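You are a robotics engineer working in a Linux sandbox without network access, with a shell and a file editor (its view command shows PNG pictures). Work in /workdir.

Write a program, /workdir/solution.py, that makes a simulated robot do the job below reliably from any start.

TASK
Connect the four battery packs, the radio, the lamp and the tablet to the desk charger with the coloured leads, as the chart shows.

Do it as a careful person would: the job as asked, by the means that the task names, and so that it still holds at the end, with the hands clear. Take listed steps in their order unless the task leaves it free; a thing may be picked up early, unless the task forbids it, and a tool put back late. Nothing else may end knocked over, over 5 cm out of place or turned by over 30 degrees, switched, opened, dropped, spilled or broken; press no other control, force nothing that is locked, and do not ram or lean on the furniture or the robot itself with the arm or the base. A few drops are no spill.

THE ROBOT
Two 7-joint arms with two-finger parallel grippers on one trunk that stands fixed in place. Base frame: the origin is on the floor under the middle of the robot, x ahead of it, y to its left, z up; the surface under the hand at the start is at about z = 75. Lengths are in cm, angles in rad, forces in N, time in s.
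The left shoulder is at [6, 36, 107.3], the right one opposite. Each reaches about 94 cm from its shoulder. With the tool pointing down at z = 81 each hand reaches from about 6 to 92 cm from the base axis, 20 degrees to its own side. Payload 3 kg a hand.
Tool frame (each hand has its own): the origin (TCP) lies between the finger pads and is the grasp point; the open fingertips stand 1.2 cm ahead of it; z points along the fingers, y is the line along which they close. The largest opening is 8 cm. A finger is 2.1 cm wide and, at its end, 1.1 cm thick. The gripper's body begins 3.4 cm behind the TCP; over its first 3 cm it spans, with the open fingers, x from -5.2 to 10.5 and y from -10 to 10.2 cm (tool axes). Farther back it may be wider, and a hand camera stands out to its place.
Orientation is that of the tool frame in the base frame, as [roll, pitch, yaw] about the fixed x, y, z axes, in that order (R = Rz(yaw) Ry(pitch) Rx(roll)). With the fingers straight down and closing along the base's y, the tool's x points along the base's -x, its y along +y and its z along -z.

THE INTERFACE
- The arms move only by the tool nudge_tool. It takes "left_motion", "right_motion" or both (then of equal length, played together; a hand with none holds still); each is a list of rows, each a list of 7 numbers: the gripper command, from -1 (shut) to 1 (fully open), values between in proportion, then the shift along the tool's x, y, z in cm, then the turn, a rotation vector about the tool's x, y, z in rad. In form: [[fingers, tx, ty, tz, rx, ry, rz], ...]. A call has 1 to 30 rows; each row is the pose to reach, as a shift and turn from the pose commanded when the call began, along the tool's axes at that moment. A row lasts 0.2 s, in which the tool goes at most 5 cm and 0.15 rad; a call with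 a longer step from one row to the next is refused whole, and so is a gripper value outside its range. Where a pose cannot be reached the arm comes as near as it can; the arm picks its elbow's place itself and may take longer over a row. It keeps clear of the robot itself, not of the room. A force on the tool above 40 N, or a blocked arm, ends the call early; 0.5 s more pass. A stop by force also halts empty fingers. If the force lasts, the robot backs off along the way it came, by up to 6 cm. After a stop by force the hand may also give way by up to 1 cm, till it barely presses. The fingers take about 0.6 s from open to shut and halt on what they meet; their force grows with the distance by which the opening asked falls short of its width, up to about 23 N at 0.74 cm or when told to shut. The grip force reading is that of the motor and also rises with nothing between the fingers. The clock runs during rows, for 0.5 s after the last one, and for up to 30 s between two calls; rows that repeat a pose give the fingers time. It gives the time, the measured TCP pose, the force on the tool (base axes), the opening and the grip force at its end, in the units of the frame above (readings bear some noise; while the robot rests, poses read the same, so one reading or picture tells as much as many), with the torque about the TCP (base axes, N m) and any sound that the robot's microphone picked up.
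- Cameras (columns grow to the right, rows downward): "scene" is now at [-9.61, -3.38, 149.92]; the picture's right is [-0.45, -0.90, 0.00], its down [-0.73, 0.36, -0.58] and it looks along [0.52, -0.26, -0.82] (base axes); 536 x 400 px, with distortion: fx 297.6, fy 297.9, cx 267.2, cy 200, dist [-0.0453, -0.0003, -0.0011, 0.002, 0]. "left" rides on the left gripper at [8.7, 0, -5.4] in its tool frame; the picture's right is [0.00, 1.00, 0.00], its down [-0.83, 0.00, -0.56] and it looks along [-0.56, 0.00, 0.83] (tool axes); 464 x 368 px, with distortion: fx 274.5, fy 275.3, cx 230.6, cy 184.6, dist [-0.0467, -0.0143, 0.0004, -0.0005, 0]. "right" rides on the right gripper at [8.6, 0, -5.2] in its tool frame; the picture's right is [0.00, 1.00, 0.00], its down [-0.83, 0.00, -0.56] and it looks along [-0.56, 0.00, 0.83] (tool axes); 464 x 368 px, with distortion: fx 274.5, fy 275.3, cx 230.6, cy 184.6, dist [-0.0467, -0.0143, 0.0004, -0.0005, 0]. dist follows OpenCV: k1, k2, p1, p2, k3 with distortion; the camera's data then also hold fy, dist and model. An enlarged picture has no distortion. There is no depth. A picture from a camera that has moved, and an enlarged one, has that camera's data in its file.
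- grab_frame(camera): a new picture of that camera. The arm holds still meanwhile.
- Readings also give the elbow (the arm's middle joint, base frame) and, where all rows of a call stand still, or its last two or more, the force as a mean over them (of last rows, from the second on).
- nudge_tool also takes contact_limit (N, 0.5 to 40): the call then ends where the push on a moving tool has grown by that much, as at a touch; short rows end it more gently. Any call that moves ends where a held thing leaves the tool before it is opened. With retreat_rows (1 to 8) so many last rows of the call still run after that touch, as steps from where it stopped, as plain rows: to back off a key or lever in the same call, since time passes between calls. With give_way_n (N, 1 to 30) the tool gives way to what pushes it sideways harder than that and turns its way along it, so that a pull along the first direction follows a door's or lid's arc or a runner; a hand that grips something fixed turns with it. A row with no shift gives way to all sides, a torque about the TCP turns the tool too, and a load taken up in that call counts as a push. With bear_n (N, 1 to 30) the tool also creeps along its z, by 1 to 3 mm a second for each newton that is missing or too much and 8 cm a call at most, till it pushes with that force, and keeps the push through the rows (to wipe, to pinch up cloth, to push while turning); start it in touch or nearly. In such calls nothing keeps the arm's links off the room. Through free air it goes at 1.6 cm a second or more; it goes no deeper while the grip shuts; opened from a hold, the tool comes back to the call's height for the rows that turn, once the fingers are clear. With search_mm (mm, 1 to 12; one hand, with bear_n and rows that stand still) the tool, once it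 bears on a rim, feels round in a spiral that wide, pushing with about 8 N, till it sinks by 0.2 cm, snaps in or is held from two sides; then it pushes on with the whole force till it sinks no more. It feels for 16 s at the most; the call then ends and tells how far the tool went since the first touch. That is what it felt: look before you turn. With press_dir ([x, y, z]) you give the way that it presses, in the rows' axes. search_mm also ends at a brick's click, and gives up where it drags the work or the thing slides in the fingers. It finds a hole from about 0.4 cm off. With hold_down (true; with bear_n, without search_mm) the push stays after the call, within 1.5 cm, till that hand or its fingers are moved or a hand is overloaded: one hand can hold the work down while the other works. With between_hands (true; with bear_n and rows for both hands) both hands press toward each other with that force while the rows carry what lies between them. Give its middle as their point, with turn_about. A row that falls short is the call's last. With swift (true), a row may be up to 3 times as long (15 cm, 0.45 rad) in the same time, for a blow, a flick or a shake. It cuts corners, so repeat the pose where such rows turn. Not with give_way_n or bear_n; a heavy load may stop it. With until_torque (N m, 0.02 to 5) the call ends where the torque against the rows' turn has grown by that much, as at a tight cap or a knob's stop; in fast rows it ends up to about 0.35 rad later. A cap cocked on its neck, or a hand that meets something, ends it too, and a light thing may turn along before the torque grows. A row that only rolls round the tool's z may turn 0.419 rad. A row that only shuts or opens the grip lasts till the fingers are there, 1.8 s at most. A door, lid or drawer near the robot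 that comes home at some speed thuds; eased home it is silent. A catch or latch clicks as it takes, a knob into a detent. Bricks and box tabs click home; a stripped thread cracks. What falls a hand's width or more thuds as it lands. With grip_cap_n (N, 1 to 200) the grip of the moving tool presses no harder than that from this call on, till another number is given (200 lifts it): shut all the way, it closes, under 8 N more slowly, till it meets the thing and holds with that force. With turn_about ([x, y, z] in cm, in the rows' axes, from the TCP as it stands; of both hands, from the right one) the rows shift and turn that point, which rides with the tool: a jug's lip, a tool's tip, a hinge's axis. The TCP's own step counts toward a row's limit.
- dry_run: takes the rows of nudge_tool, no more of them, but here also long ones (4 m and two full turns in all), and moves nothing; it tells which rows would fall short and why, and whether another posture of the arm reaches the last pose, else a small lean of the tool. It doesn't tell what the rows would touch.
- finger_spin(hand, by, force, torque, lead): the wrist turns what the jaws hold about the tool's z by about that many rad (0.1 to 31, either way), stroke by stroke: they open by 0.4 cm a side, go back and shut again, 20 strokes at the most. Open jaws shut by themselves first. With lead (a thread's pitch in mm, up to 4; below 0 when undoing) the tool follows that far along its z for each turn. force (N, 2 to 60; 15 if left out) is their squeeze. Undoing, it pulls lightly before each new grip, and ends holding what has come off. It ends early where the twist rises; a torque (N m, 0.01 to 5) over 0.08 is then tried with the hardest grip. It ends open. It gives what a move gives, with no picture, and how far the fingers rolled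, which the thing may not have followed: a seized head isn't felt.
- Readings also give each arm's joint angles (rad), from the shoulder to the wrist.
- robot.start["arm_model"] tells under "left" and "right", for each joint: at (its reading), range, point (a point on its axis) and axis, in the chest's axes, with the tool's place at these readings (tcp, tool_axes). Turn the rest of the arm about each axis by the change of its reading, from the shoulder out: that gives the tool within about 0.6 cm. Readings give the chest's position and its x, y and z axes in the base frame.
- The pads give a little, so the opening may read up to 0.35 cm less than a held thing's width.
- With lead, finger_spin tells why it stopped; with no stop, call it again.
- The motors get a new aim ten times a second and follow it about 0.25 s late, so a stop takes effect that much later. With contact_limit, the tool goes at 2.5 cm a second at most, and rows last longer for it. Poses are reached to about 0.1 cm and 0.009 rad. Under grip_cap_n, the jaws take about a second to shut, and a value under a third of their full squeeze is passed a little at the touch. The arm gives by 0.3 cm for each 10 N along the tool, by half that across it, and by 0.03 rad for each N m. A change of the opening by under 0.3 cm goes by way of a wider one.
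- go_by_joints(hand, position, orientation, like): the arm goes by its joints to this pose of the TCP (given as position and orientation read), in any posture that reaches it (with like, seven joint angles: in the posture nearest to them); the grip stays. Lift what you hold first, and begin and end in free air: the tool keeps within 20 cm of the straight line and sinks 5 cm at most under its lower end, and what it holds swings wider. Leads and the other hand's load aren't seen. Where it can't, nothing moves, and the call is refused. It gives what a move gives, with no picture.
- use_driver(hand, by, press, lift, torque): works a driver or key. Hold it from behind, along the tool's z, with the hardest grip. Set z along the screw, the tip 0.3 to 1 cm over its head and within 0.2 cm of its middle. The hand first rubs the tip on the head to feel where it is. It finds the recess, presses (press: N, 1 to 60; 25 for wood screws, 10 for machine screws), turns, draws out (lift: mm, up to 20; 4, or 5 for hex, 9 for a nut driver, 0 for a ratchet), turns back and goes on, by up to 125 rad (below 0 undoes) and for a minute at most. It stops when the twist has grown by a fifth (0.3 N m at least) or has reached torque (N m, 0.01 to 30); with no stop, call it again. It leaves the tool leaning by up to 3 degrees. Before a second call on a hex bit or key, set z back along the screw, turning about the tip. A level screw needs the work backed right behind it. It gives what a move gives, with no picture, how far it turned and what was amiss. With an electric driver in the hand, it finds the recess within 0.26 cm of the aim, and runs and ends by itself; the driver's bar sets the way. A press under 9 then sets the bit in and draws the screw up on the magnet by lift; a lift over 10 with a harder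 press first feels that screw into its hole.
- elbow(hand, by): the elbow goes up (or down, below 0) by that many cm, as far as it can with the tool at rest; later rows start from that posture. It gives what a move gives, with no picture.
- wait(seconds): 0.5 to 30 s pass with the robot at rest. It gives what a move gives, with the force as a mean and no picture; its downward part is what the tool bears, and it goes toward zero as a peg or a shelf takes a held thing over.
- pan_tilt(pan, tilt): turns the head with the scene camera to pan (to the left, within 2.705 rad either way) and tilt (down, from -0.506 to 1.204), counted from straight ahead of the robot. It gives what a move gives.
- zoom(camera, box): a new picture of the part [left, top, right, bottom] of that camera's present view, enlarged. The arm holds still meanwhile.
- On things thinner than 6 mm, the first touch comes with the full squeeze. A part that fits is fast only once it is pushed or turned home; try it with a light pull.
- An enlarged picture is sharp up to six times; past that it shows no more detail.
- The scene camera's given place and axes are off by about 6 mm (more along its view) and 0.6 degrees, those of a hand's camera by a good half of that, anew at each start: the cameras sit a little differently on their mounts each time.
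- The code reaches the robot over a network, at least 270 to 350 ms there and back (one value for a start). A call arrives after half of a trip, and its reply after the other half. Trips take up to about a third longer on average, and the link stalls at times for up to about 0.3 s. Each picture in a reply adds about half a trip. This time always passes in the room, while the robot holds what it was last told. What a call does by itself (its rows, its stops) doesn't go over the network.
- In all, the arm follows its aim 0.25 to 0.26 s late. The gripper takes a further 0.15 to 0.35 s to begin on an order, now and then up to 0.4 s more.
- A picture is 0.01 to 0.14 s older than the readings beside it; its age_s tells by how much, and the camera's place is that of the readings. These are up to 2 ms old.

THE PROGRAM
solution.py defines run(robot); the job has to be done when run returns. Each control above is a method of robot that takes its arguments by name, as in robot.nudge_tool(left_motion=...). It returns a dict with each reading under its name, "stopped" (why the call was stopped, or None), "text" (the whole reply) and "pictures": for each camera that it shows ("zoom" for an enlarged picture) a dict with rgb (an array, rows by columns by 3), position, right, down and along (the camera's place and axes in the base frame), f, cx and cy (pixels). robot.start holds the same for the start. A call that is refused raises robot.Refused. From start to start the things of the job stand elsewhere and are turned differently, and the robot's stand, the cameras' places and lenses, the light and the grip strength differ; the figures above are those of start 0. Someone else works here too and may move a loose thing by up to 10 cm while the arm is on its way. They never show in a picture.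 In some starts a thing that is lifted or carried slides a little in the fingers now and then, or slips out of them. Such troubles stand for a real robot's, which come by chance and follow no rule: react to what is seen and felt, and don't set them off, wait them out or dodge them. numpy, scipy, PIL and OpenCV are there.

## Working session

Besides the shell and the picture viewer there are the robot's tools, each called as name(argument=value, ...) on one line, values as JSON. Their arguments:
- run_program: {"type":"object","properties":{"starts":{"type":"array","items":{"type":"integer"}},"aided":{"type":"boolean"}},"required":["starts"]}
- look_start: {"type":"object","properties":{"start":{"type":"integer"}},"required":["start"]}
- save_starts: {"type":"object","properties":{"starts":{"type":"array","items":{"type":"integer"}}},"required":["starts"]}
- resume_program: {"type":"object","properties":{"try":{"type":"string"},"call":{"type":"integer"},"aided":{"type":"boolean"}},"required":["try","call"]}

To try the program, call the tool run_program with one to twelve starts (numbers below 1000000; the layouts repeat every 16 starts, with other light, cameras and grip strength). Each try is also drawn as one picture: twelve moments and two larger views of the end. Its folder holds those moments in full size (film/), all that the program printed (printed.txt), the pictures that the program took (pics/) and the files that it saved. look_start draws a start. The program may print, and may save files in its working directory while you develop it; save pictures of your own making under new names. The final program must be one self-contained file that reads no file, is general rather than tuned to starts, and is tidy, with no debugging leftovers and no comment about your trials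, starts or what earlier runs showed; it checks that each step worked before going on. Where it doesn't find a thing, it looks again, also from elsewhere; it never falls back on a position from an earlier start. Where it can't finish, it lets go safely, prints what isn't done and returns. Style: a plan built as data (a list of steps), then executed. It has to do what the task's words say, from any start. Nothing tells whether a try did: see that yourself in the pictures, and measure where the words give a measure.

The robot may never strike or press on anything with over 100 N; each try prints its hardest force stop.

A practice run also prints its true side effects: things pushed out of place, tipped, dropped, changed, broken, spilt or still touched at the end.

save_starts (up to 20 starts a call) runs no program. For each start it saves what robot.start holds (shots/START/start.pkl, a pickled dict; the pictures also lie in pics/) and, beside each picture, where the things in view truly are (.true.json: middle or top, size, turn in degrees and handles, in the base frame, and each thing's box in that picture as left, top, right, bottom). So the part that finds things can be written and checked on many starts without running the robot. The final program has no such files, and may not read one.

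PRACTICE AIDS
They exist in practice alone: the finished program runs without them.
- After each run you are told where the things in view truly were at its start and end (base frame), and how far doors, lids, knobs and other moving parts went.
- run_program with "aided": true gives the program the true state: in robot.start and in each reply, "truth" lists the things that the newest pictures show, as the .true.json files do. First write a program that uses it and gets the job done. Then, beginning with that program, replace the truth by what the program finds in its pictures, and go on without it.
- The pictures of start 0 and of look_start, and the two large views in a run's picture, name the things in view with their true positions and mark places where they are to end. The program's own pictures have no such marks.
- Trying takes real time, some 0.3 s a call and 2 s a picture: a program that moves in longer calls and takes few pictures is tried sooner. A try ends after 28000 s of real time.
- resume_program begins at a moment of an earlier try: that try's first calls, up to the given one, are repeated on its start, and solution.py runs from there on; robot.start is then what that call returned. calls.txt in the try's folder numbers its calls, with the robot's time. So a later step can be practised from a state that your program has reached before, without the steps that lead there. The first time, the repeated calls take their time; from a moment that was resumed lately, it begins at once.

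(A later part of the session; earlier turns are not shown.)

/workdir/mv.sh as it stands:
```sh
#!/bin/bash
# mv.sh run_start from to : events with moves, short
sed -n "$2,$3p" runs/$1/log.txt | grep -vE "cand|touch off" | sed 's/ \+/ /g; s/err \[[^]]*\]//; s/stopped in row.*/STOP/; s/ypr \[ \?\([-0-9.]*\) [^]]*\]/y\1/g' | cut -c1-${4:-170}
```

```bash
cd /workdir && ./mv.sh 039_start3 196 220 220; echo; ./mv.sh 039_start2 284 298 200; cat src/06_hand.py
```

```text
 234s reach [53.35 -5.08 91.67] [ 0. 0. -0.25]  F [-0.5, 0.6, 0.2] w 8.01 q [1.6, 0.8, -1.2, 1.9, 0.9, 1.3, 0.0] 
 PIC 22 look
 found {'port 4': red round [52.29 -5.26 75.54] y-0.09 m0.94, 'pack 3': red round [53.73 -0.65 75.53] y-0.28 m0.92}
 grasp red round [52.29 -5.26 75.54] y-0.09 m0.94 ([0.0, 0.2, 0.0, 1.85, 0.45, 1.2, 0.0], 0.86)
 238s reach [50.48 -5.02 81.43] [-0.09 -0. 0.2 ]  F [0.7, 0.2, 0.5] w 2.29 q [1.8, 0.9, -1.1, 2.2, 1.2, 0.6, -0.0] 
 PIC 23 look
 second look red round [52.3 -5.22 75.5 ] y-0.08 m0.93 red round [52.3 -5.22 75.45] y-0.08 m0.93
 grasp red round [52.3 -5.22 75.5 ] y-0.08 m0.93 ([0.0, 0.2, 0.0, 1.85, 0.45, 1.2, 0.0], 0.86)
 241s close_on [50.44 -4.99 78.44] [-0.08 -0. 0.2 ]  F [-0.3, 0.5, -0.4] w 2.29 q [1.8, 1.0, -1.0, 2.2, 1.3, 0.6, -0.1] 
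 244s settle [50.54 -5.15 77.2 ] [-0.08 -0. 0.21]  F [0.4, -0.5, -0.7] w 2.29 q [1.7, 1.0, -1.0, 2.2, 1.3, 0.6, -0.1] 
 246s settle [50.41 -5.15 76.95] [-0.08 -0. 0.2 ]  F [-0.6, 0.4, 0.0] w 2.29 q [1.7, 1.0, -1.0, 2.2, 1.3, 0.6, -0.1] 
 248s close_on [50.5 -4.97 77.36] [-0.08 0. 0.2 ]  F [1.2, 0.8, 0.5] w 0.91 q [1.7, 1.0, -1.0, 2.2, 1.3, 0.6, -0.1] STOP
 249s pick [50.47 -5.11 78.96] [-0.08 -0. 0.2 ]  F [-0.1, 0.0, -0.3] w 0.02 q [1.8, 0.9, -1.0, 2.2, 1.3, 0.6, -0.1] 
 grasp red round [53.73 -0.65 75.53] y-0.28 m0.00 ([0.0, 0.2, 0.0, 1.85, 0.45, 1.2, -0.3], 1.02)
 253s reach [48.41 -5.15 82.86] [-0. -0. -0.1]  F [-0.3, -0.8, 0.0] w 0.02 q [1.7, 0.8, -1.1, 2.2, 1.0, 1.0, -0.1] 
 256s reach [48.47 -8.41 82.7 ] [-0. -0. -0.1]  F [-1.3, 0.0, -0.4] w 0.02 q [1.7, 0.8, -1.1, 2.2, 1.0, 0.9, -0.1] 
TROUBLE the plug slipped out
 262s lower [48.43 -8.3 76.61] [-0. -0. -0.1]  F [-0.5, -0.6, 2.3] w 0.02 q [1.6, 0.9, -1.0, 2.2, 1.2, 0.9, -0.2] STOP
 264s let_go [48.43 -8.3 76.62] [-0. -0. -0.1]  F [0.4, 0.7, -1.2] w 1.89 q [1.6, 0.9, -1.0, 2.2, 1.2, 0.9, -0.2] 
 266s let_go [48.35 -8.36 78.68] [-0. -0. -0.1]  F [-0.1, 0.3, 0.6] w 1.91 q [1.6, 0.8, -1.0, 2.2, 1.1, 0.9, -0.2] 

 PIC 29 look
 second look orange flat [ 58.78 -41.78 75.45] y-0.3 m0.93 orange flat [ 58.78 -41.78 75.44] y-0.3 m0.92
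 grasp orange flat [ 58.78 -41.78 75.45] y-0.3 m0.93 ([-0.15, 0.0, 0.15, 2.3, 0.0, 1.2, -0.3], 4.85)
 354s close_on [ 56.69 -41.05 78.14] [-0.45 0.16 0. ]  F [0.4, -0.2, 0.5] w 3.18 q [1.1, 1.0, -1.1, 2.2, 1.2, 0.9, -0.3] 
 356s settle [ 56.49 -41.22 77.01] [-0.45 0.15 0. ]  F [-0.2, -0.9, -0.7] w 3.18 q [1.1, 1.1, -1.1, 2.2, 1.2, 0.8, -0.3] 
 358s settle [ 56.56 -41. 76.64] [-0.45 0.15 -0.01]  F [0.1, 0.0, 0.3] w 3.19 q [1.1, 1.1, -1.1, 2.2, 1.2, 0.8, -0.3] 
 360s close_on [ 56.65 -41.04 76.6 ] [-0.45 0.15 -0.01]  F [0.1, -1.2, 0.8] w 1.96 q [1.1, 1.1, -1.1, 2.2, 1.2, 0.8, -0.3] STOP
 362s close_on [ 56.61 -41.01 76.6 ] [-0.45 0.15 -0.01]  F [-0.1, 0.3, 0.3] w 1.51 q [1.1, 1.1, -1.1, 2.2, 1.2, 0.8, -0.3] 
 364s pick [ 56.72 -41.05 78.37] [-0.45 0.15 -0.01]  F [0.6, 0.4, -0.2] w 1.5 q [1.1, 1.0, -1.1, 2.2, 1.2, 0.9, -0.3] 
 368s reach [ 56.68 -41.09 83.04] [-0. 0. -0.1]  F [0.7, -0.1, -0.2] w 1.5 q [1.1, 0.9, -1.2, 2.2, 1.0, 1.0, -0.8] 
 377s reach [ 58.45 -22.08 82.88] [-0. 0. -0.1]  F [-1.2, 0.1, -0.3] w 1.51 q [1.3, 0.9, -1.1, 2.1, 1.0, 1.0, -0.4] ['heard: pop']
 PIC 30 look
 held orange flat [ 60.64 -22.09 81.57] y-0. m0.00 -> orange flat [ 60.93 -22.08 82.19] y0.01 m0.95 by [0.24 0.01 0.64]
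 patch 0.72 lean None
# ---------------------------------------------------------------- hand

class Hand:
    """One arm, moved by poses in the base frame."""

    def __init__(self, robot, side):
        self.robot, self.side, self.arm = robot, side, Arm(robot.start, side)
        self.mount = np.zeros(6)
        self.take(robot.start)
        self.aim = self.position, self.rotation
        self.opening = self.width if self.width > 2 else 0.0
        self.sounds, self.heard_pop = [], False

    def take(self, reply):
        self.reply = reply
        self.position = np.array(reply[self.side + "_position"], float)
        self.rotation = Rotation.from_euler("xyz", reply[self.side + "_orientation"]).as_matrix()
        self.width = reply[self.side + "_grip_width"]
        self.force = np.array(reply[self.side + "_contact_force"], float)
        self.joints = np.array(reply[self.side + "_joint angles"], float)

    def order(self, control, **arguments):
        try:
            self.take(control(**arguments))
        except self.robot.Refused as refusal:
            raise Awkward(str(refusal)) from refusal
        self.sounds += re.findall(r"\w+", " ".join(re.findall(r"heard: (.*)", self.reply["text"])))
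        self.heard_pop |= "pop" in self.sounds

    def play(self, poses, **options):
        """One call through the given poses; true if it ran to its end."""
        start, axes = self.aim
        rows = [[min(1.0, self.opening / 4 - 1), *map(float, axes.T @ (position - start)),
                 *map(float, Rotation.from_matrix(axes.T @ rotation).as_rotvec())] for position, rotation in poses]
        self.order(self.robot.nudge_tool, **{self.side + "_motion": rows}, **options)
        self.aim = poses[-1]
        log_move(self, options)  #DBG
        astray = np.linalg.norm(self.position - self.aim[0]) > 0.6 or angle_between(self.rotation, self.aim[1]) > 0.05
        if self.reply["stopped"] or astray or "search_mm" in options:
            self.aim = self.position, self.rotation
        return not (self.reply["stopped"] or astray)

    def follow(self, poses, opening=None, rest=1, **options):
        """Goes through the poses and stays at the last one for `rest` rows; true if it got there."""
        if opening is not None:
            self.opening = float(opening)
        poses = poses + poses[-1:] * rest
        self.sounds = []
        return all(self.play(poses[first:first + 30], **options) for first in range(0, len(poses), 30))

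    def move(self, *waypoints, step=3.0, **options):
        return self.follow(poses_along(self.aim, waypoints, step), **options)

    def reach(self, clear, *waypoints, step=3.0, then=(), **options):
        """Moves to `clear` and on through the waypoints; at `clear` it swings the elbow if they, or `then`, call for it."""
        first = poses_along(self.aim, [clear], step)
        poses = poses_along(first[-1], waypoints, step)
        swing, slack = self.arm.best_swing(self.arm.track(self.joints[None], first)[-1, 0], poses + poses_along(poses[-1], then, 3.0))
        if len(swing) or slack < 1: log("    swing", len(swing), round(float(slack), 2), poses[-1][0])  #DBG
        if slack < 0.2:
            raise Awkward("the arm can't get there clear of the wall and of itself")
        if len(swing):
            if not self.follow(first, **options):
                return False
            for posture in swing:
                self.go_by_joints(self.aim, posture)
            first = []
        return self.follow(first + poses, **options)

    def go_by_joints(self, pose, posture):
        self.order(self.robot.go_by_joints, hand=self.side, position=pose[0].tolist(), like=posture.tolist(),
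                   orientation=Rotation.from_matrix(pose[1]).as_euler("xyz").tolist())
        log_move(self, {})  #DBG
        self.aim = (self.position, self.rotation) if self.reply["stopped"] else pose

    def shift(self, by, **options):
        return self.move(self.aim[0] + np.asarray(by, float), **options)

    def settle(self, goal=None, **options):
        """Makes up for the little that the hand is off the pose it was sent to, while going on to `goal` if given."""
        (position, rotation), self.aim = self.aim, (self.position, self.rotation)
        return self.move((position if goal is None else goal, rotation), rest=2, **options)

    def grip(self, opening):
        self.move(self.aim[0], opening=opening, rest=4)

    def fingers(self):
        """The corners of both pads and both fingers' shanks, in the base frame."""
        inner = self.width / 2
        pad = grid([-1.1, 1.1], [inner, inner + 1.45], [-1.3, 1.25]).reshape(-1, 3)
        shank = np.r_[grid([-1.1, 1.1], [inner + 0.5, inner + 1.5], 0).reshape(-1, 3),
                      grid([-1.3, 1.3], [inner + 0.5, inner + 4.2], -3.5).reshape(-1, 3)]
        return [self.position + (part * (1, side, 1)) @ self.rotation.T for part in (pad, shank) for side in (1, -1)]

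    def picture(self, target=None, span=None):
        """A picture from the hand's camera: all of it, or enlarged to `span` cm around a target."""
        if target is None:
            picture = self.robot.grab_frame(camera=self.side)["pictures"][self.side]
        else:
            lens = self.robot.start["pictures"][self.side]
            size = np.array(lens["rgb"].shape[1::-1], float)
            seen = ((target - self.position) @ self.rotation - CAMERA_IN_TOOL) @ CAMERA_AXES_IN_TOOL
            half = size / 2 * np.clip(span * lens["f"] / seen[2] / size[0], 1 / 6, 1)
            middle = np.clip(seen[:2] / seen[2] * lens["f"] + (lens["cx"], lens["cy"]), half, size - half)
            box = [int(edge) for edge in (*(middle - half), *(middle + half))]
            picture = self.robot.zoom(camera=self.side, box=box)["pictures"]["zoom"]
        view = View(picture, self.mount, self.fingers())
        log_picture(view)  #DBG
        return view
```

```bash
cd /workdir && grep -n "passed its limit" runs/03[2-9]_start*/log.txt | sed 's/ \+/ /g; s/q \[[^]]*\]//; s/stopped in row/row/; s/(right hand): the force on the tool passed its limit//; s/(the readings.*//; s/runs.//; s/.log.txt//' | cut -c1-200; grep "passed its limit" runs/039_start3/log.txt | sed 's/.*stopped/stopped/'; cat src/45_grasp.py | sed -n 1,120p
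```

```text
032_start220:543: 501s settle [ 35.12 -12.5 76.22] [ 0.96 0. -0. ] err [-0.06 0.08 -0.05] F [0.0, -0.5, 0.2] w 1.61  row 10  at 40 N 
037_start273:904: 878s settle [33.45 -9.83 76.21] [ 0.53 -0. -0. ] err [-0.08 -0.02 0.02] F [0.8, -0.4, -0.3] w 1.62  row 7  at 40 N 
037_start284:889: 908s close_on [ 50.11 -35.98 76.5 ] [-0.24 -0. 0.35] err [ 0.04 -0.03 -0.12] F [-0.1, 0.5, 0.2] w 1.98  row 1  at 40 N 
038_start319:1531: 1281s lower [ 42.3 -23.06 76.43] [-0. -0. 0.22] err [ 0.03 -0.02 0.01] F [0.6, 0.5, 1.1] w 0.97  row 7  at 40 N 
038_start319:1708: 1479s settle [ 46.06 -35.22 76.23] [-0.35 0. 0.01] err [ 0.01 -0.05 0.04] F [-0.5, 0.3, 0.4] w 1.64  row 6  at 40 N 
038_start319:1811: 1610s close_on [ 47.66 -35.97 77.1 ] [-0.75 0. 0.01] err [-0.01 0.04 0.29] F [1.5, -0.1, 1.3] w 0.11  row 1  at 40 N 
039_start3:212: 248s close_on [50.5 -4.97 77.36] [-0.08 0. 0.2 ] err [0.04 0.1 0.43] F [1.2, 0.8, 0.5] w 0.91  row 1  at 54 N 
stopped in row 1 (right hand): the force on the tool passed its limit at 54 N (the readings are from after the 
# ---------------------------------------------------------------- grasps

Grasp = namedtuple("Grasp", "position rotation opening cost")

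WEAK_PATCH, FIRM_PATCH, REGRASP_COST, HOPELESS, OVER_CABLES, OVER_TABLE = 0.25, 0.42, 2.5, 9.0, 0.45, 0.1

# how long a stretch of a cable may be hidden where it is traced
NARROW_GAP, WIDE_GAP = 1.3, 4.0

# spare opening and the hand's shift to the left; the wide ones sweep a plug away from the wall as they shut
JAWS = ((0.55, 0), (1.2, 0), (1.2, 0.3), (1.2, -0.3), (2.0, 0.6), (2.0, -0.6), (3.4, 1.3), (4.8, 2.0), (6.2, 2.7))


def choices(turns, pitches, rolls, backs, lifts):
    """Rows of: turn against the plug, pitch, roll, TCP behind the plug's front, fingertips' lift, and JAWS."""
    return np.array([(*hold, *jaws) for *hold, jaws in itertools.product(turns, pitches, rolls, backs, lifts, JAWS)])


PLUG_CHOICES = choices(np.linspace(-0.6, 0.6, 9), (-0.3, 0, 0.2, 0.35, 0.48, 0.55),
                       (0, 0.08, -0.08, 0.15, -0.15, 0.28, -0.28), (1.0, 1.85, 2.05, 2.3), (0, OVER_CABLES))
CABLE_CHOICES = choices(np.linspace(-0.8, 0.8, 9), (-0.25, 0, 0.15, 0.3), (0,), (1.4,), (0,))


def tip_depth(pitch):
    """How far the fingertips' lowest corner is below the TCP."""
    return PAD_HALF_WIDTH * np.abs(np.sin(pitch)) + PAD_REACH * np.cos(pitch)


def patch(held):
    """The area in which each pad touches the held plug."""
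    steps = (np.arange(20) + 0.5) / 20
    side = held.front + grid(-steps * held.length, 0, (steps - 0.5) * held.height) @ held.axes.T
    return np.mean((np.abs(side[..., 0]) < PAD_HALF_WIDTH) & (np.abs(side[..., 2]) < PAD_REACH)) * held.length * held.height


def clutter(desk, plug):
    """Maps of what is in the fingers' way: cables low enough to pass over, and what stands higher."""
    low, high = np.zeros((2, *desk.table.shape[:2]), np.float32)
    part = desk.around(plug.middle, 10)
    along, aside, _ = np.moveaxis((desk.table[part] - plug.front) @ level(plug.yaw), -1, 0)
    fringe = (np.abs(aside) < plug.width / 2 + 0.3) & (along < 1.2) & (along > -4.2)
    body = (np.abs(aside) < plug.width / 2 - 0.15) & (along < -0.15) & (along > 0.15 - plug.length)
    for colour, lead in desk.leads.items():
        itself = fringe if colour == plug.colour else fringe & ~body & (colour == "black")
        lead = np.clip(2 * lead[part] - 0.5, 0, 1) * ~itself
        low[part] = np.maximum(low[part], lead)
        high[part] = np.maximum(high[part], ndimage.grey_dilation(np.maximum(ndimage.grey_opening(lead, 7), lead * body), 3))
    for other in desk.lying.values():
        if np.linalg.norm(other.middle - plug.middle) > 1:
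            high[part] = np.maximum(high[part], np.linalg.norm((desk.table[part] - other.point(other.tip / 2))[..., :2], axis=-1) < 0.6)
    for seated in desk.plugged.values():
        offset = desk.table[part] - seated.front
        high[part] = np.maximum(high[part], 4 * ((np.abs(offset[..., 1]) < 0.6) & (offset[..., 0] > -8)))
    return low, high


def hand_poses(desk, plug, rows):
    """The hand's positions, rotations and openings for these choices."""
    turn, pitch, roll, back, lift, spare, aside = rows.T
    yaw, grip = plug.yaw + turn, plug.point(-1.4)
    openings = plug.width + spare + 2.0 * np.abs(np.sin(turn)) + plug.height * np.abs(np.sin(roll - plug.roll)) / 2
    lowest = desk.top + OVER_TABLE + lift + tip_depth(pitch) + (openings / 2 + FINGER_THICKNESS) * np.abs(np.sin(roll))
    heights = np.maximum(lowest, grip[2] - plug.height / 2 + tip_depth(pitch) - 0.2)
    sideways = aside + (heights - grip[2]) * np.tan(roll)
    positions = grip - (back - 1.4)[:, None] * heading(yaw) + sideways[:, None] * heading(yaw + np.pi / 2)
    positions[:, 2] = heights
    return positions, attitude(yaw, pitch, roll), openings


def cheapest(desk, plug, rows, cost):
    """The best of the choices that leave the hand room, once what is in the fingers' way is counted; or None."""
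    turn, _, roll, _, lift, spare, aside = rows.T
    positions, rotations, openings = hand_poses(desk, plug, rows)
    tilt, fold = np.clip(plug.roll, -0.3, 0.3) * plug.tilted, spare_fold(positions, rotations)
    raised = lift + (plug.width + 1.5 + 2 * np.maximum(0, aside * np.sign(roll))) * np.abs(roll) - 5 * np.maximum(0, tilt * roll)
    possible = (openings <= 8) & (np.abs(plug.yaw + turn) < 2.2) & (raised <= max(0, plug.height - 0.4)) & (fold > 0)
    cramped = np.maximum(0, 9 - fold) ** 2 * (0.1 if plug.kind == "cable" else 0.025)
    cost = np.where(possible, cost + 1.5 * np.abs(turn) + 4 * turn ** 2 + 6 * np.abs(roll - tilt) + lift + cramped
                    + 0.3 * np.abs(spare - 1.2) + 0.4 * (spare < 1) + 0.3 * np.abs(aside), np.inf)
    low, high = clutter(desk, plug)
    x, y = grid(np.linspace(-1, 1, 9) * PAD_HALF_WIDTH, np.linspace(-1, 1, 25), 0).reshape(-1, 3).T[:2]
    best, order = None, np.argsort(cost)
    for some in np.split(order, np.arange(250, len(order), 250)):
        bound = best.cost if best else HOPELESS
        if cost[some[0]] > bound:
            break
        hull = hull_points(positions[some], rotations[some]).min(1)
        keep = (hull[:, 2] > desk.top + 0.4) & (hull[:, 1] > desk.wall + 0.45) & (spare_reach(positions[some], rotations[some]) > 0)
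        some, close = some[keep], hull[keep, 2] < desk.top + 1.3
        span = openings[some, None] / 2 + FINGER_THICKNESS + 0.15
        tips = np.stack(np.broadcast_arrays(x, y * span, PAD_REACH), -1) @ rotations[some].transpose(0, 2, 1) + positions[some, None]
        above = tips[..., 2] - desk.top
        in_the_way = desk.look_up(low, tips) * np.where(above < OVER_CABLES + 0.05, 1, 0.1) + 2 * desk.look_up(high, tips) * (above < 1.5)
        total = cost[some] + 0.4 * close + 16 * span[:, 0] * in_the_way.mean(1)
        some, total = some[total < bound], total[total < bound]
        if len(some):
            total[desk.room(positions[some], rotations[some], openings[some]) < 0.3] = np.inf
            if np.isfinite(total.min()):
                n = some[total.argmin()]
                best = Grasp(positions[n], rotations[n], openings[n], total.min())
                chosen = rows[n]  #DBG
    log("    grasp", plug, (chosen.round(2).tolist(), round(float(best.cost), 2)) if best else None)  #DBG
    return best


@functools.cache
def hold_costs(desk, kind, socket, tilted, slope):
    """For each of PLUG_CHOICES, how badly the plug would then sit in the fingers for this socket, if there is one."""
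    plug = Plug(None, kind, np.zeros(3), level(0, slope))
    _, pitch, roll, back, lift, _, _ = PLUG_CHOICES.T
    holds, which = np.unique(np.c_[pitch, back, lift + np.abs(roll) * (0.5 if tilted else plug.width + 1.5) / 2], axis=0, return_inverse=True)
    extra = []
    for tilt, behind, above in holds:
        position = plug.point(-1.4) + (1.4 - behind, 0, tip_depth(tilt) + OVER_TABLE + above - plug.height / 2)
        held = plug.seen_from(position, attitude(0, tilt))
        area = patch(held)
        lean = None if area < FIRM_PATCH + 0.05 else desk.way_in(held, socket) if socket else 0
        extra.append(np.inf if area < WEAK_PATCH else REGRASP_COST if lean is None else 0.15 * lean)
    unusual = 0.8 * np.abs(pitch - slope - (0.35 if socket else 0.2)) + 0.8 * (pitch < 0) + 0.5 * np.abs(back - 1.85)
    return np.array(extra)[which.ravel()] + unusual
```

```bash
cd /workdir && cat src/00_head.py src/02_const.py src/04_poses.py src/05_arm.py src/10_view.py src/15_colours.py src/20_sockets.py
```

```text
"""Connects the packs, the radio, the lamp and the tablet to the desk charger, as the chart shows.

The right hand's camera finds the sockets, reads the chart and finds the plugs. The plan is a list of
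steps, one for each plug. Lengths are in cm, angles in rad, and places are in the base frame.
"""

import contextlib
import copy
import functools
import itertools
import re
from collections import namedtuple

import cv2
import numpy as np
from scipy import ndimage
from scipy.optimize import least_squares
from scipy.sparse.csgraph import dijkstra
from scipy.spatial import cKDTree
from scipy.spatial.transform import Rotation
import pickle, time, traceback, sys  #DBG
np.set_printoptions(precision=2, suppress=True, linewidth=200)  #DBG
PICS = []; LIMIT = 3200  #DBG
def log(*a):  #DBG
    with open("log.txt", "a") as f: print(*a, file=f)  #DBG
def keep(name, thing):  #DBG
    with open(name + ".pkl", "wb") as f: pickle.dump(thing, f)  #DBG
def log_picture(v):  #DBG
    PICS.append(({k: x for k, x in v.picture.items() if k != "rgb"}, v.mount, v.hidden)); keep("pics", PICS)  #DBG
    log("    PIC", len(PICS) - 1, traceback.extract_stack()[-3].name)  #DBG
def log_move(h, options):  #DBG
    r = h.reply; s = h.side; h.calls = getattr(h, "calls", 0) + 1  #DBG
    who = [f.name for f in traceback.extract_stack()[:-2] if f.name not in ("move", "shift", "play", "follow", "travel", "<genexpr>", "grip")][-1]  #DBG
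    if r["time_s"] > LIMIT: log("ABORT"); raise SystemExit  #DBG
    extra = [l[:200] for l in r["text"].split("\n") if not l.startswith(("left_", "right_", "chest", "head ", "head_", "time_s", "stopped in", "stops so")) and "allow a turn" not in l]  #DBG
    e = Rotation.from_matrix(h.rotation @ np.diag([-1., 1, -1])).as_euler("ZXY") * [1, -1, -1]  #DBG
    log(f"    {r['time_s']:.0f}s {who}", h.position, e, "err", h.position - h.aim[0], "F", h.force.round(1).tolist(), "w", h.width, "q", np.round(r[s + "_joint angles"], 1).tolist(), (r["stopped"] or "")[:110], extra or "")  #DBG
PORTS = ("port 1", "port 2", "port 3", "port 4", "port A", "port B", "port C")
DEVICES = ("pack 1", "pack 2", "pack 3", "pack 4", "radio", "lamp", "tablet")
PLUG_FOR = {**dict.fromkeys(PORTS[:4] + DEVICES[:4], "round"),
            **dict.fromkeys(PORTS[4:], "flat"), **dict.fromkeys(DEVICES[4:], "small")}
TABLE = 75.0
FORWARD, LEFT, UP = np.eye(3)


class Trouble(Exception):
    """Something didn't work out as it should."""


class Awkward(Trouble):
    """The arm has no safe way to a pose."""
# ---------------------------------------------------------------- poses

CAMERA_IN_TOOL = np.array([8.65, 0.0, -5.3])
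CAMERA_AXES_IN_TOOL = np.array([[0, 1, 0], [-0.827, 0, -0.5625], [-0.5625, 0, 0.827]]).T
PAD_HALF_WIDTH, PAD_REACH, FINGER_THICKNESS = 1.05, 1.2, 1.2


def grid(xs, ys, zs):
    """All points with these coordinates; an argument that is a single number gives no axis."""
    return np.squeeze(np.stack(np.meshgrid(xs, ys, zs, indexing="ij"), -1))


def turning(axis, angle):
    """The rotation matrices for these angles about a coordinate axis."""
    matrix = np.zeros(np.shape(angle) + (3, 3))
    first, second = (axis + 1) % 3, (axis + 2) % 3
    matrix[..., axis, axis] = 1
    matrix[..., first, first] = matrix[..., second, second] = np.cos(angle)
    matrix[..., second, first], matrix[..., first, second] = np.sin(angle), -np.sin(angle)
    return matrix


def attitude(yaw=0.0, pitch=0.0, roll=0.0):
    """Fingers down, pointing forward by `pitch` and to the right by `roll`, the camera facing `yaw`."""
    return turning(2, yaw) @ turning(0, -roll) @ turning(1, np.pi - pitch)


def heading(yaw):
    return np.stack([np.cos(yaw), np.sin(yaw), np.zeros_like(yaw)], -1)


def angle_between(first, second):
    return Rotation.from_matrix(first.T @ second).magnitude()


def poses_along(start, waypoints, step):
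    """Poses on straight lines through waypoints, each a position or a (position, rotation) pair."""
    poses = [start]
    for waypoint in waypoints:
        origin, axes = poses[-1]
        end, rotation = waypoint if isinstance(waypoint, tuple) else (waypoint, axes)
        shift, turn = np.asarray(end, float) - origin, Rotation.from_matrix(axes.T @ rotation).as_rotvec()
        count = int(max(1, np.ceil(np.linalg.norm(shift) / step), np.ceil(np.linalg.norm(turn) / 0.1)))
        poses += [(origin + shift * k, axes @ Rotation.from_rotvec(turn * k).as_matrix())
                  for k in np.arange(1, count + 1) / count]
    return poses[1:]


def pose_to_see(target, distance, rotation):
    """The hand's pose from which its camera has the target in the picture's middle."""
    return target - rotation @ (CAMERA_IN_TOOL + distance * CAMERA_AXES_IN_TOOL[:, 2]), rotation
# ---------------------------------------------------------------- arm

JOINT_MARGINS = np.array([0.6, 0.5, 0.6, 0.2, 0.45, 0.35, 0.45])
EASY_POSTURE, WRIST = np.array([0.8, 0.3, -0.8, 2.3, 0.4, 0.8, -0.3]), 5
SWING_STEP, SWING_STEPS = 0.15, 24


class Arm:
    """Foresees the arm's postures, many at once; like the robot, it moves the joints as little as it can."""

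    def __init__(self, start, side):
        model, chest = start["arm_model"][side], np.array(start["chest axes"], float)
        self.zero, self.ends = np.array(model["at"], float), np.array(model["range"], float)
        self.points = np.array([*model["point"], model["tcp"]], float) @ chest + start["chest position"]
        self.axes, self.tool = np.array(model["axis"], float) @ chest, (np.array(model["tool_axes"], float) @ chest).T
        self.ends[WRIST, 0] = 0.0  # the hand would flip over if the wrist passed through straight
        self.wall = -np.inf

    def frames(self, postures):
        """The joints' points and axes, and the tool's position and rotation."""
        point, rotation = np.tile(self.points[0], (len(postures), 1)), np.tile(np.eye(3), (len(postures), 1, 1))
        points, axes = [], []
        for link, axis, angle in zip(np.diff(self.points, axis=0), self.axes, (postures - self.zero).T[..., None, None]):
            points.append(point)
            axes.append(rotation @ axis)
            cross = np.cross(np.eye(3), axis)
            rotation = rotation @ (np.eye(3) + np.sin(angle) * cross + (1 - np.cos(angle)) * cross @ cross)
            point = point + rotation @ link
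        return np.stack(points, 1), np.stack(axes, 1), point, rotation @ self.tool

    def toward(self, postures, position, rotation, drift=0.0):
        """One step of the joints toward a pose; `drift` is followed as far as it leaves the tool at rest."""
        points, axes, tool, tool_axes = self.frames(postures)
        rates = np.concatenate([np.cross(axes, tool[:, None] - points) / 30, axes], -1)
        error = np.c_[(position - tool) / 30, np.cross(tool_axes, rotation, axis=-2).sum(-1) / 2]
        error -= ((drift + np.zeros_like(postures))[:, None] @ rates)[:, 0]
        step = rates @ np.linalg.solve(rates.transpose(0, 2, 1) @ rates + 1e-5 * np.eye(6), error[..., None])
        return postures + drift + np.clip(step[..., 0], -0.5, 0.5)

    def track(self, postures, poses):
        """The postures along the poses."""
        way = []
        for pose in poses:
            postures = self.toward(self.toward(postures, *pose), *pose)
            way.append(postures)
        return np.array(way)

    def slack(self, postures):
        """1 or more for a posture well clear of the wall, the trunk and the joints' ends, 0 where it meets one."""
        flat = postures.reshape(-1, 7)
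        points, axes = self.frames(flat)[:2]
        wrist = points[:, 5] + np.multiply.outer((-1, 7), axes[:, 5])
        return np.min([(points[:, 3, 1] - 6 * np.abs(axes[:, 3, 1]) - 7 - self.wall) / 6,
                       (wrist[..., 1].min(0) - 7 - self.wall) / 3,
                       (np.linalg.norm((wrist - points[:, 0])[..., :2], axis=-1).min(0) - 21) / 5,
                       (np.minimum(flat - self.ends[:, 0], self.ends[:, 1] - flat) / JOINT_MARGINS).min(1)],
                      0).reshape(postures.shape[:-1])

    def swings(self, posture):
        """The postures with the same pose of the tool, in a row with this one in its middle."""
        points, axes, tool, tool_axes = self.frames(posture[None])
        free = np.linalg.svd(np.c_[np.cross(axes[0], tool - points[0]), axes[0]])[0][:, -1]
        rows, drift = [np.array([posture, posture])], np.array([-free, free])
        for _ in range(SWING_STEPS):
            drift = SWING_STEP * drift / np.linalg.norm(drift, axis=1, keepdims=True)
            rows.append(self.toward(self.toward(rows[-1], tool, tool_axes, drift), tool, tool_axes))
            drift = rows[-1] - rows[-2]
        rows = np.array(rows)
        return np.r_[rows[:0:-1, 0], rows[:, 1]]

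    def best_swing(self, posture, poses):
        """The postures by which to swing the elbow before going through the poses, and the least slack on the way."""
        slack = self.slack(self.track(posture[None], poses)).min()
        if slack > 1:
            return [], slack
        row = self.swings(posture)
        there = self.slack(row)
        there = np.where(there >= min(0.5, there[SWING_STEPS] - 0.05), np.inf, there - 0.5)
        there = np.r_[np.minimum.accumulate(there[SWING_STEPS::-1])[:0:-1], np.minimum.accumulate(there[SWING_STEPS:])]
        slack = np.minimum(there, ndimage.minimum_filter(self.slack(self.track(row, poses)).min(0), 3))
        steps = np.arange(len(row)) - SWING_STEPS
        best = np.argmax(np.minimum(slack, 1.3) - 0.012 * np.abs(steps) + 0.1 * (steps == 0))
        count = int(np.ceil(abs(steps[best]) / 3))
        return row[np.linspace(SWING_STEPS, best, count + 1)[1:].round().astype(int)], slack[best]

    def easy_posture(self, pose, near):
        """A posture with slack for this pose, not farther than need be from another one."""
        start = [part[0] for part in self.frames(EASY_POSTURE[None])[2:]]
        row = self.swings(self.track(EASY_POSTURE[None], poses_along(start, [pose], 3.0))[-1, 0])
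        return row[np.argmax(np.minimum(self.slack(row), 1) - 0.1 * np.linalg.norm(row - near, axis=1))]
# ---------------------------------------------------------------- pictures

class View:
    """A picture with its camera; `mount` corrects its given place and axes, `hidden` are hulls to ignore."""

    def __init__(self, picture, mount, hidden):
        self.picture, self.hidden = picture, hidden
        self.rgb = np.asarray(picture["rgb"], np.float32)
        self.focal = np.array([picture["f"], picture.get("fy", picture["f"])], float)
        self.centre = np.array([picture["cx"], picture["cy"]], float)
        dist = picture.get("dist")
        self.dist = np.zeros(5) if dist is None else np.asarray(dist, float)
        self.set_mount(mount)

    def set_mount(self, mount):
        self.mount = mount  #DBG
        axes = np.array([self.picture[k] for k in ("right", "down", "along")], float).T
        self.position = np.asarray(self.picture["position"], float) + axes @ mount[:3]
        self.axes = axes @ Rotation.from_rotvec(mount[3:6]).as_matrix()

    def project(self, points):
        q = (np.asarray(points, float) - self.position) @ self.axes
        depth = np.maximum(q[..., 2], 0.5)
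        x, y = q[..., 0] / depth, q[..., 1] / depth
        k1, k2, p1, p2, k3 = self.dist
        r2 = np.minimum(x * x + y * y, 1.6)
        gain = 1 + r2 * (k1 + r2 * (k2 + r2 * k3))
        xd = x * gain + 2 * p1 * x * y + p2 * (r2 + 2 * x * x)
        yd = y * gain + 2 * p2 * x * y + p1 * (r2 + 2 * y * y)
        return np.stack([xd, yd], -1) * self.focal + self.centre

    def rays(self, pixels):
        matrix = np.array([[self.focal[0], 0, self.centre[0]], [0, self.focal[1], self.centre[1]], [0, 0, 1]])
        xy = cv2.undistortPoints(np.asarray(pixels, float).reshape(-1, 1, 2), matrix, self.dist)[:, 0]
        return np.c_[xy, np.ones(len(xy))] @ self.axes.T

    def on_plane(self, pixels, axis, value):
        """Where the pixels' rays meet the plane `coordinate[axis] == value`."""
        rays = self.rays(pixels)
        return self.position + rays * ((value - self.position[axis]) / rays[:, axis])[:, None]

    def sample(self, points, image=None):
        """The picture (or an image of its size) at a grid of points, and which of them are in it."""
        image = self.rgb if image is None else image
        uv = self.project(points).astype(np.float32)
        height, width = image.shape[:2]
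        inside = (uv[..., 0] >= 0) & (uv[..., 0] <= width - 1) & (uv[..., 1] >= 0) & (uv[..., 1] <= height - 1)
        return cv2.remap(image, uv[..., 0], uv[..., 1], cv2.INTER_LINEAR, borderMode=cv2.BORDER_REPLICATE), inside

    def mask_of(self, hulls):
        mask = np.zeros(self.rgb.shape[:2], np.float32)
        for corners in hulls:
            if ((corners - self.position) @ self.axes[:, 2]).min() > 1:
                cv2.fillConvexPoly(mask, cv2.convexHull(self.project(corners).round().astype(np.int32)), 1.0)
        return mask

    def sort_colours(self, tint, table):
        """Works out the colour masks; `tint` is the table's colour in this camera, `table` are points on it."""
        self.blocked = self.mask_of(self.hidden)
        shade, seen = self.sample(table)
        shade = shade[seen & (self.sample(table, self.blocked)[0] == 0)] / tint
        brightness = np.percentile(shade.min(-1), 70) if len(shade) > 20 else 0.7
        white = tint * np.clip(brightness, 0.3, 2.0)
        self.masks = colour_masks(cv2.GaussianBlur(self.rgb, (0, 0), 0.6), white)
        for mask in self.masks.values():
            mask *= 1 - self.blocked
        self.coloured = sum(self.masks[colour] for colour in HUES)
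        return self

    def doubt_around(self, plug):
        """Hides what misleads about a held plug: its own cable beside it, and its top where that mirrors the room."""
        own = self.masks[plug.colour]
        size = int((plug.height - 0.15) * self.focal[0] / np.linalg.norm(plug.middle - self.position)) | 1
        solid = (ndimage.grey_closing(own, size // 4) > 0.4).astype(np.uint8)
        thick = cv2.morphologyEx(solid, cv2.MORPH_OPEN, cv2.getStructuringElement(cv2.MORPH_ELLIPSE, (size, size)))
        cable = ndimage.binary_dilation(ndimage.binary_erosion(solid > thick, iterations=size // 10), iterations=size // 5)
        top = grid([-plug.length, 0.1], [-plug.width / 2, plug.width / 2], [plug.height / 2 - 0.2, plug.height / 2])
        glare = self.mask_of([plug.front + top.reshape(-1, 3) @ plug.axes.T]) * (own < 0.8)
        self.blocked = np.max([self.blocked, glare, cable * (1 - self.mask_of([plug.corners(-0.1)]))], 0)
        return self

    def without(self, plug):
        """A copy of this view in which that plug is hidden."""
        view = copy.copy(self)
        view.blocked = np.maximum(self.blocked, self.mask_of([plug.corners(), plug.parts()[1][0]]))
        return view

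    def others(self, colour):
        """Where leads of another colour are; black ones are left out, as shadows look like them."""
        return np.minimum(self.coloured - (0 if colour == "black" else self.masks[colour]), 1)

    def covered(self, colour):
        """Where something of this colour may be hidden."""
        return np.maximum(self.others(colour), self.blocked)


def peaks(score, floor, size):
    rows, cols = np.nonzero((score == ndimage.maximum_filter(score, size)) & (score > floor))
    return sorted(zip(rows, cols), key=lambda at: -score[at])
# ---------------------------------------------------------------- colours

# hue, how far it may be off (degrees), full saturation
HUES = {"red": (0, 11, 0.7), "orange": (22, 11, 0.7), "yellow": (45, 12, 0.7),
        "green": (127, 40, 0.48), "blue": (217, 18, 0.65), "purple": (254, 18, 0.45)}
COLOURS = (*HUES, "black")


def colour_masks(rgb, white):
    """For each lead colour, how much of each pixel (0 to 1) has it; `white` is the light background's colour."""
    red, green, blue = np.moveaxis(rgb / np.asarray(white, np.float32), -1, 0)
    warm, fresh = red - (green + blue) / 2, (green - blue) * 0.866
    value = np.maximum(np.maximum(red, green), blue)
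    hue, chroma = np.degrees(np.arctan2(fresh, warm)), np.hypot(warm, fresh)
    saturation = chroma / (value + 0.05)
    masks = {}
    for colour, (middle, reach, full) in HUES.items():
        off = np.abs((hue - middle + 180) % 360 - 180)
        masks[colour] = (np.clip((saturation / full - 0.2) / 0.6, 0, 1) * np.clip((reach - off) / 4 + 0.5, 0, 1)
                         * np.clip((chroma - 0.05) / 0.05, 0, 1))
    masks["black"] = np.clip((0.52 - value) / 0.24, 0, 1) * np.clip((0.13 - chroma) / 0.05, 0, 1)
    return masks
# ---------------------------------------------------------------- sockets

SOCKET_OPENINGS = {"round": (0.62, 0.62), "flat": (1.32, 0.54), "small": (0.93, 0.37)}
FACE_STEP = 0.025


def socket_filters(kind):
    """Averaging kernels for the four sides of a socket's light rim and three parts of its dark inside."""
    width, height = SOCKET_OPENINGS[kind]
    y, z = np.meshgrid(np.arange(-36, 37) * FACE_STEP, np.arange(-20, 21) * FACE_STEP, indexing="ij")
    if kind == "round":
        outside, sideways = np.hypot(y, z) - width / 2, np.abs(y) > np.abs(z)
    else:
        beyond_y, beyond_z = np.abs(y) - width / 2, np.abs(z) - height / 2
        outside, sideways = np.maximum(beyond_y, beyond_z), beyond_y > beyond_z
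    rim, inside = (outside > 0.01) & (outside < 0.09), outside < -0.06
    third = (width - 0.12) / 6
    rims = [rim & sideways & (y > 0), rim & sideways & (y < 0), rim & ~sideways & (z > 0), rim & ~sideways & (z < 0)]
    insides = [inside & (y > third), inside & (y < -third), inside & (np.abs(y) <= third)]
    edge = np.exp(-((outside - 0.05) / 0.04) ** 2) - np.exp(-((outside + 0.05) / 0.04) ** 2)
    return [[(m / m.sum()).astype(np.float32) for m in part] for part in (rims, insides)] + [edge - edge.mean()]


def spot_sockets(view, face_x, y_range, z_range):
    """The sockets that one picture shows on the upright plane through the devices' faces."""
    ys, zs = np.arange(*y_range, FACE_STEP), np.arange(*z_range, FACE_STEP)
    ys = ys[view.sample(grid(face_x, ys, zs[[0, -1]]))[1].any(1) & (np.abs(ys - view.position[1]) < 28)]
    if len(ys) < 100:
        return []
    face, seen = view.sample(grid(face_x, ys, zs))
    seen = ndimage.minimum_filter(seen, (73, 41), mode="constant")
    light = np.log(face.mean(-1) + 6)
    found = []
    for kind in SOCKET_OPENINGS:
        rims, insides, edge = socket_filters(kind)
        score = (np.min([cv2.filter2D(light, -1, k) for k in rims], 0)
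                 - np.max([cv2.filter2D(light, -1, k) for k in insides], 0)) * seen
        sharp = cv2.filter2D(light, -1, edge.astype(np.float32))
        for i, j in peaks(score, 0.18, 25):
            near = sharp[i - 4:i + 5, j - 4:j + 5]
            di, dj = ndimage.center_of_mass(np.maximum(near - 0.8 * near.max(), 0) + 1e-9)
            point = np.array([face_x, ys[i] + (di - 4) * FACE_STEP, zs[j] + (dj - 4) * FACE_STEP])
            around = np.concatenate([face[i - 36:i - 30, j - 8:j + 9], face[i + 31:i + 37, j - 8:j + 9]])
            found.append({"kind": kind, "score": score[i, j], "point": point, "view": view,
                          "pixel": view.project(point), "face": np.median(around, (0, 1))})
    found.sort(key=lambda s: -s["score"])
    return [s for n, s in enumerate(found) if all(np.linalg.norm(s["point"] - t["point"]) > 0.9 for t in found[:n])]
```

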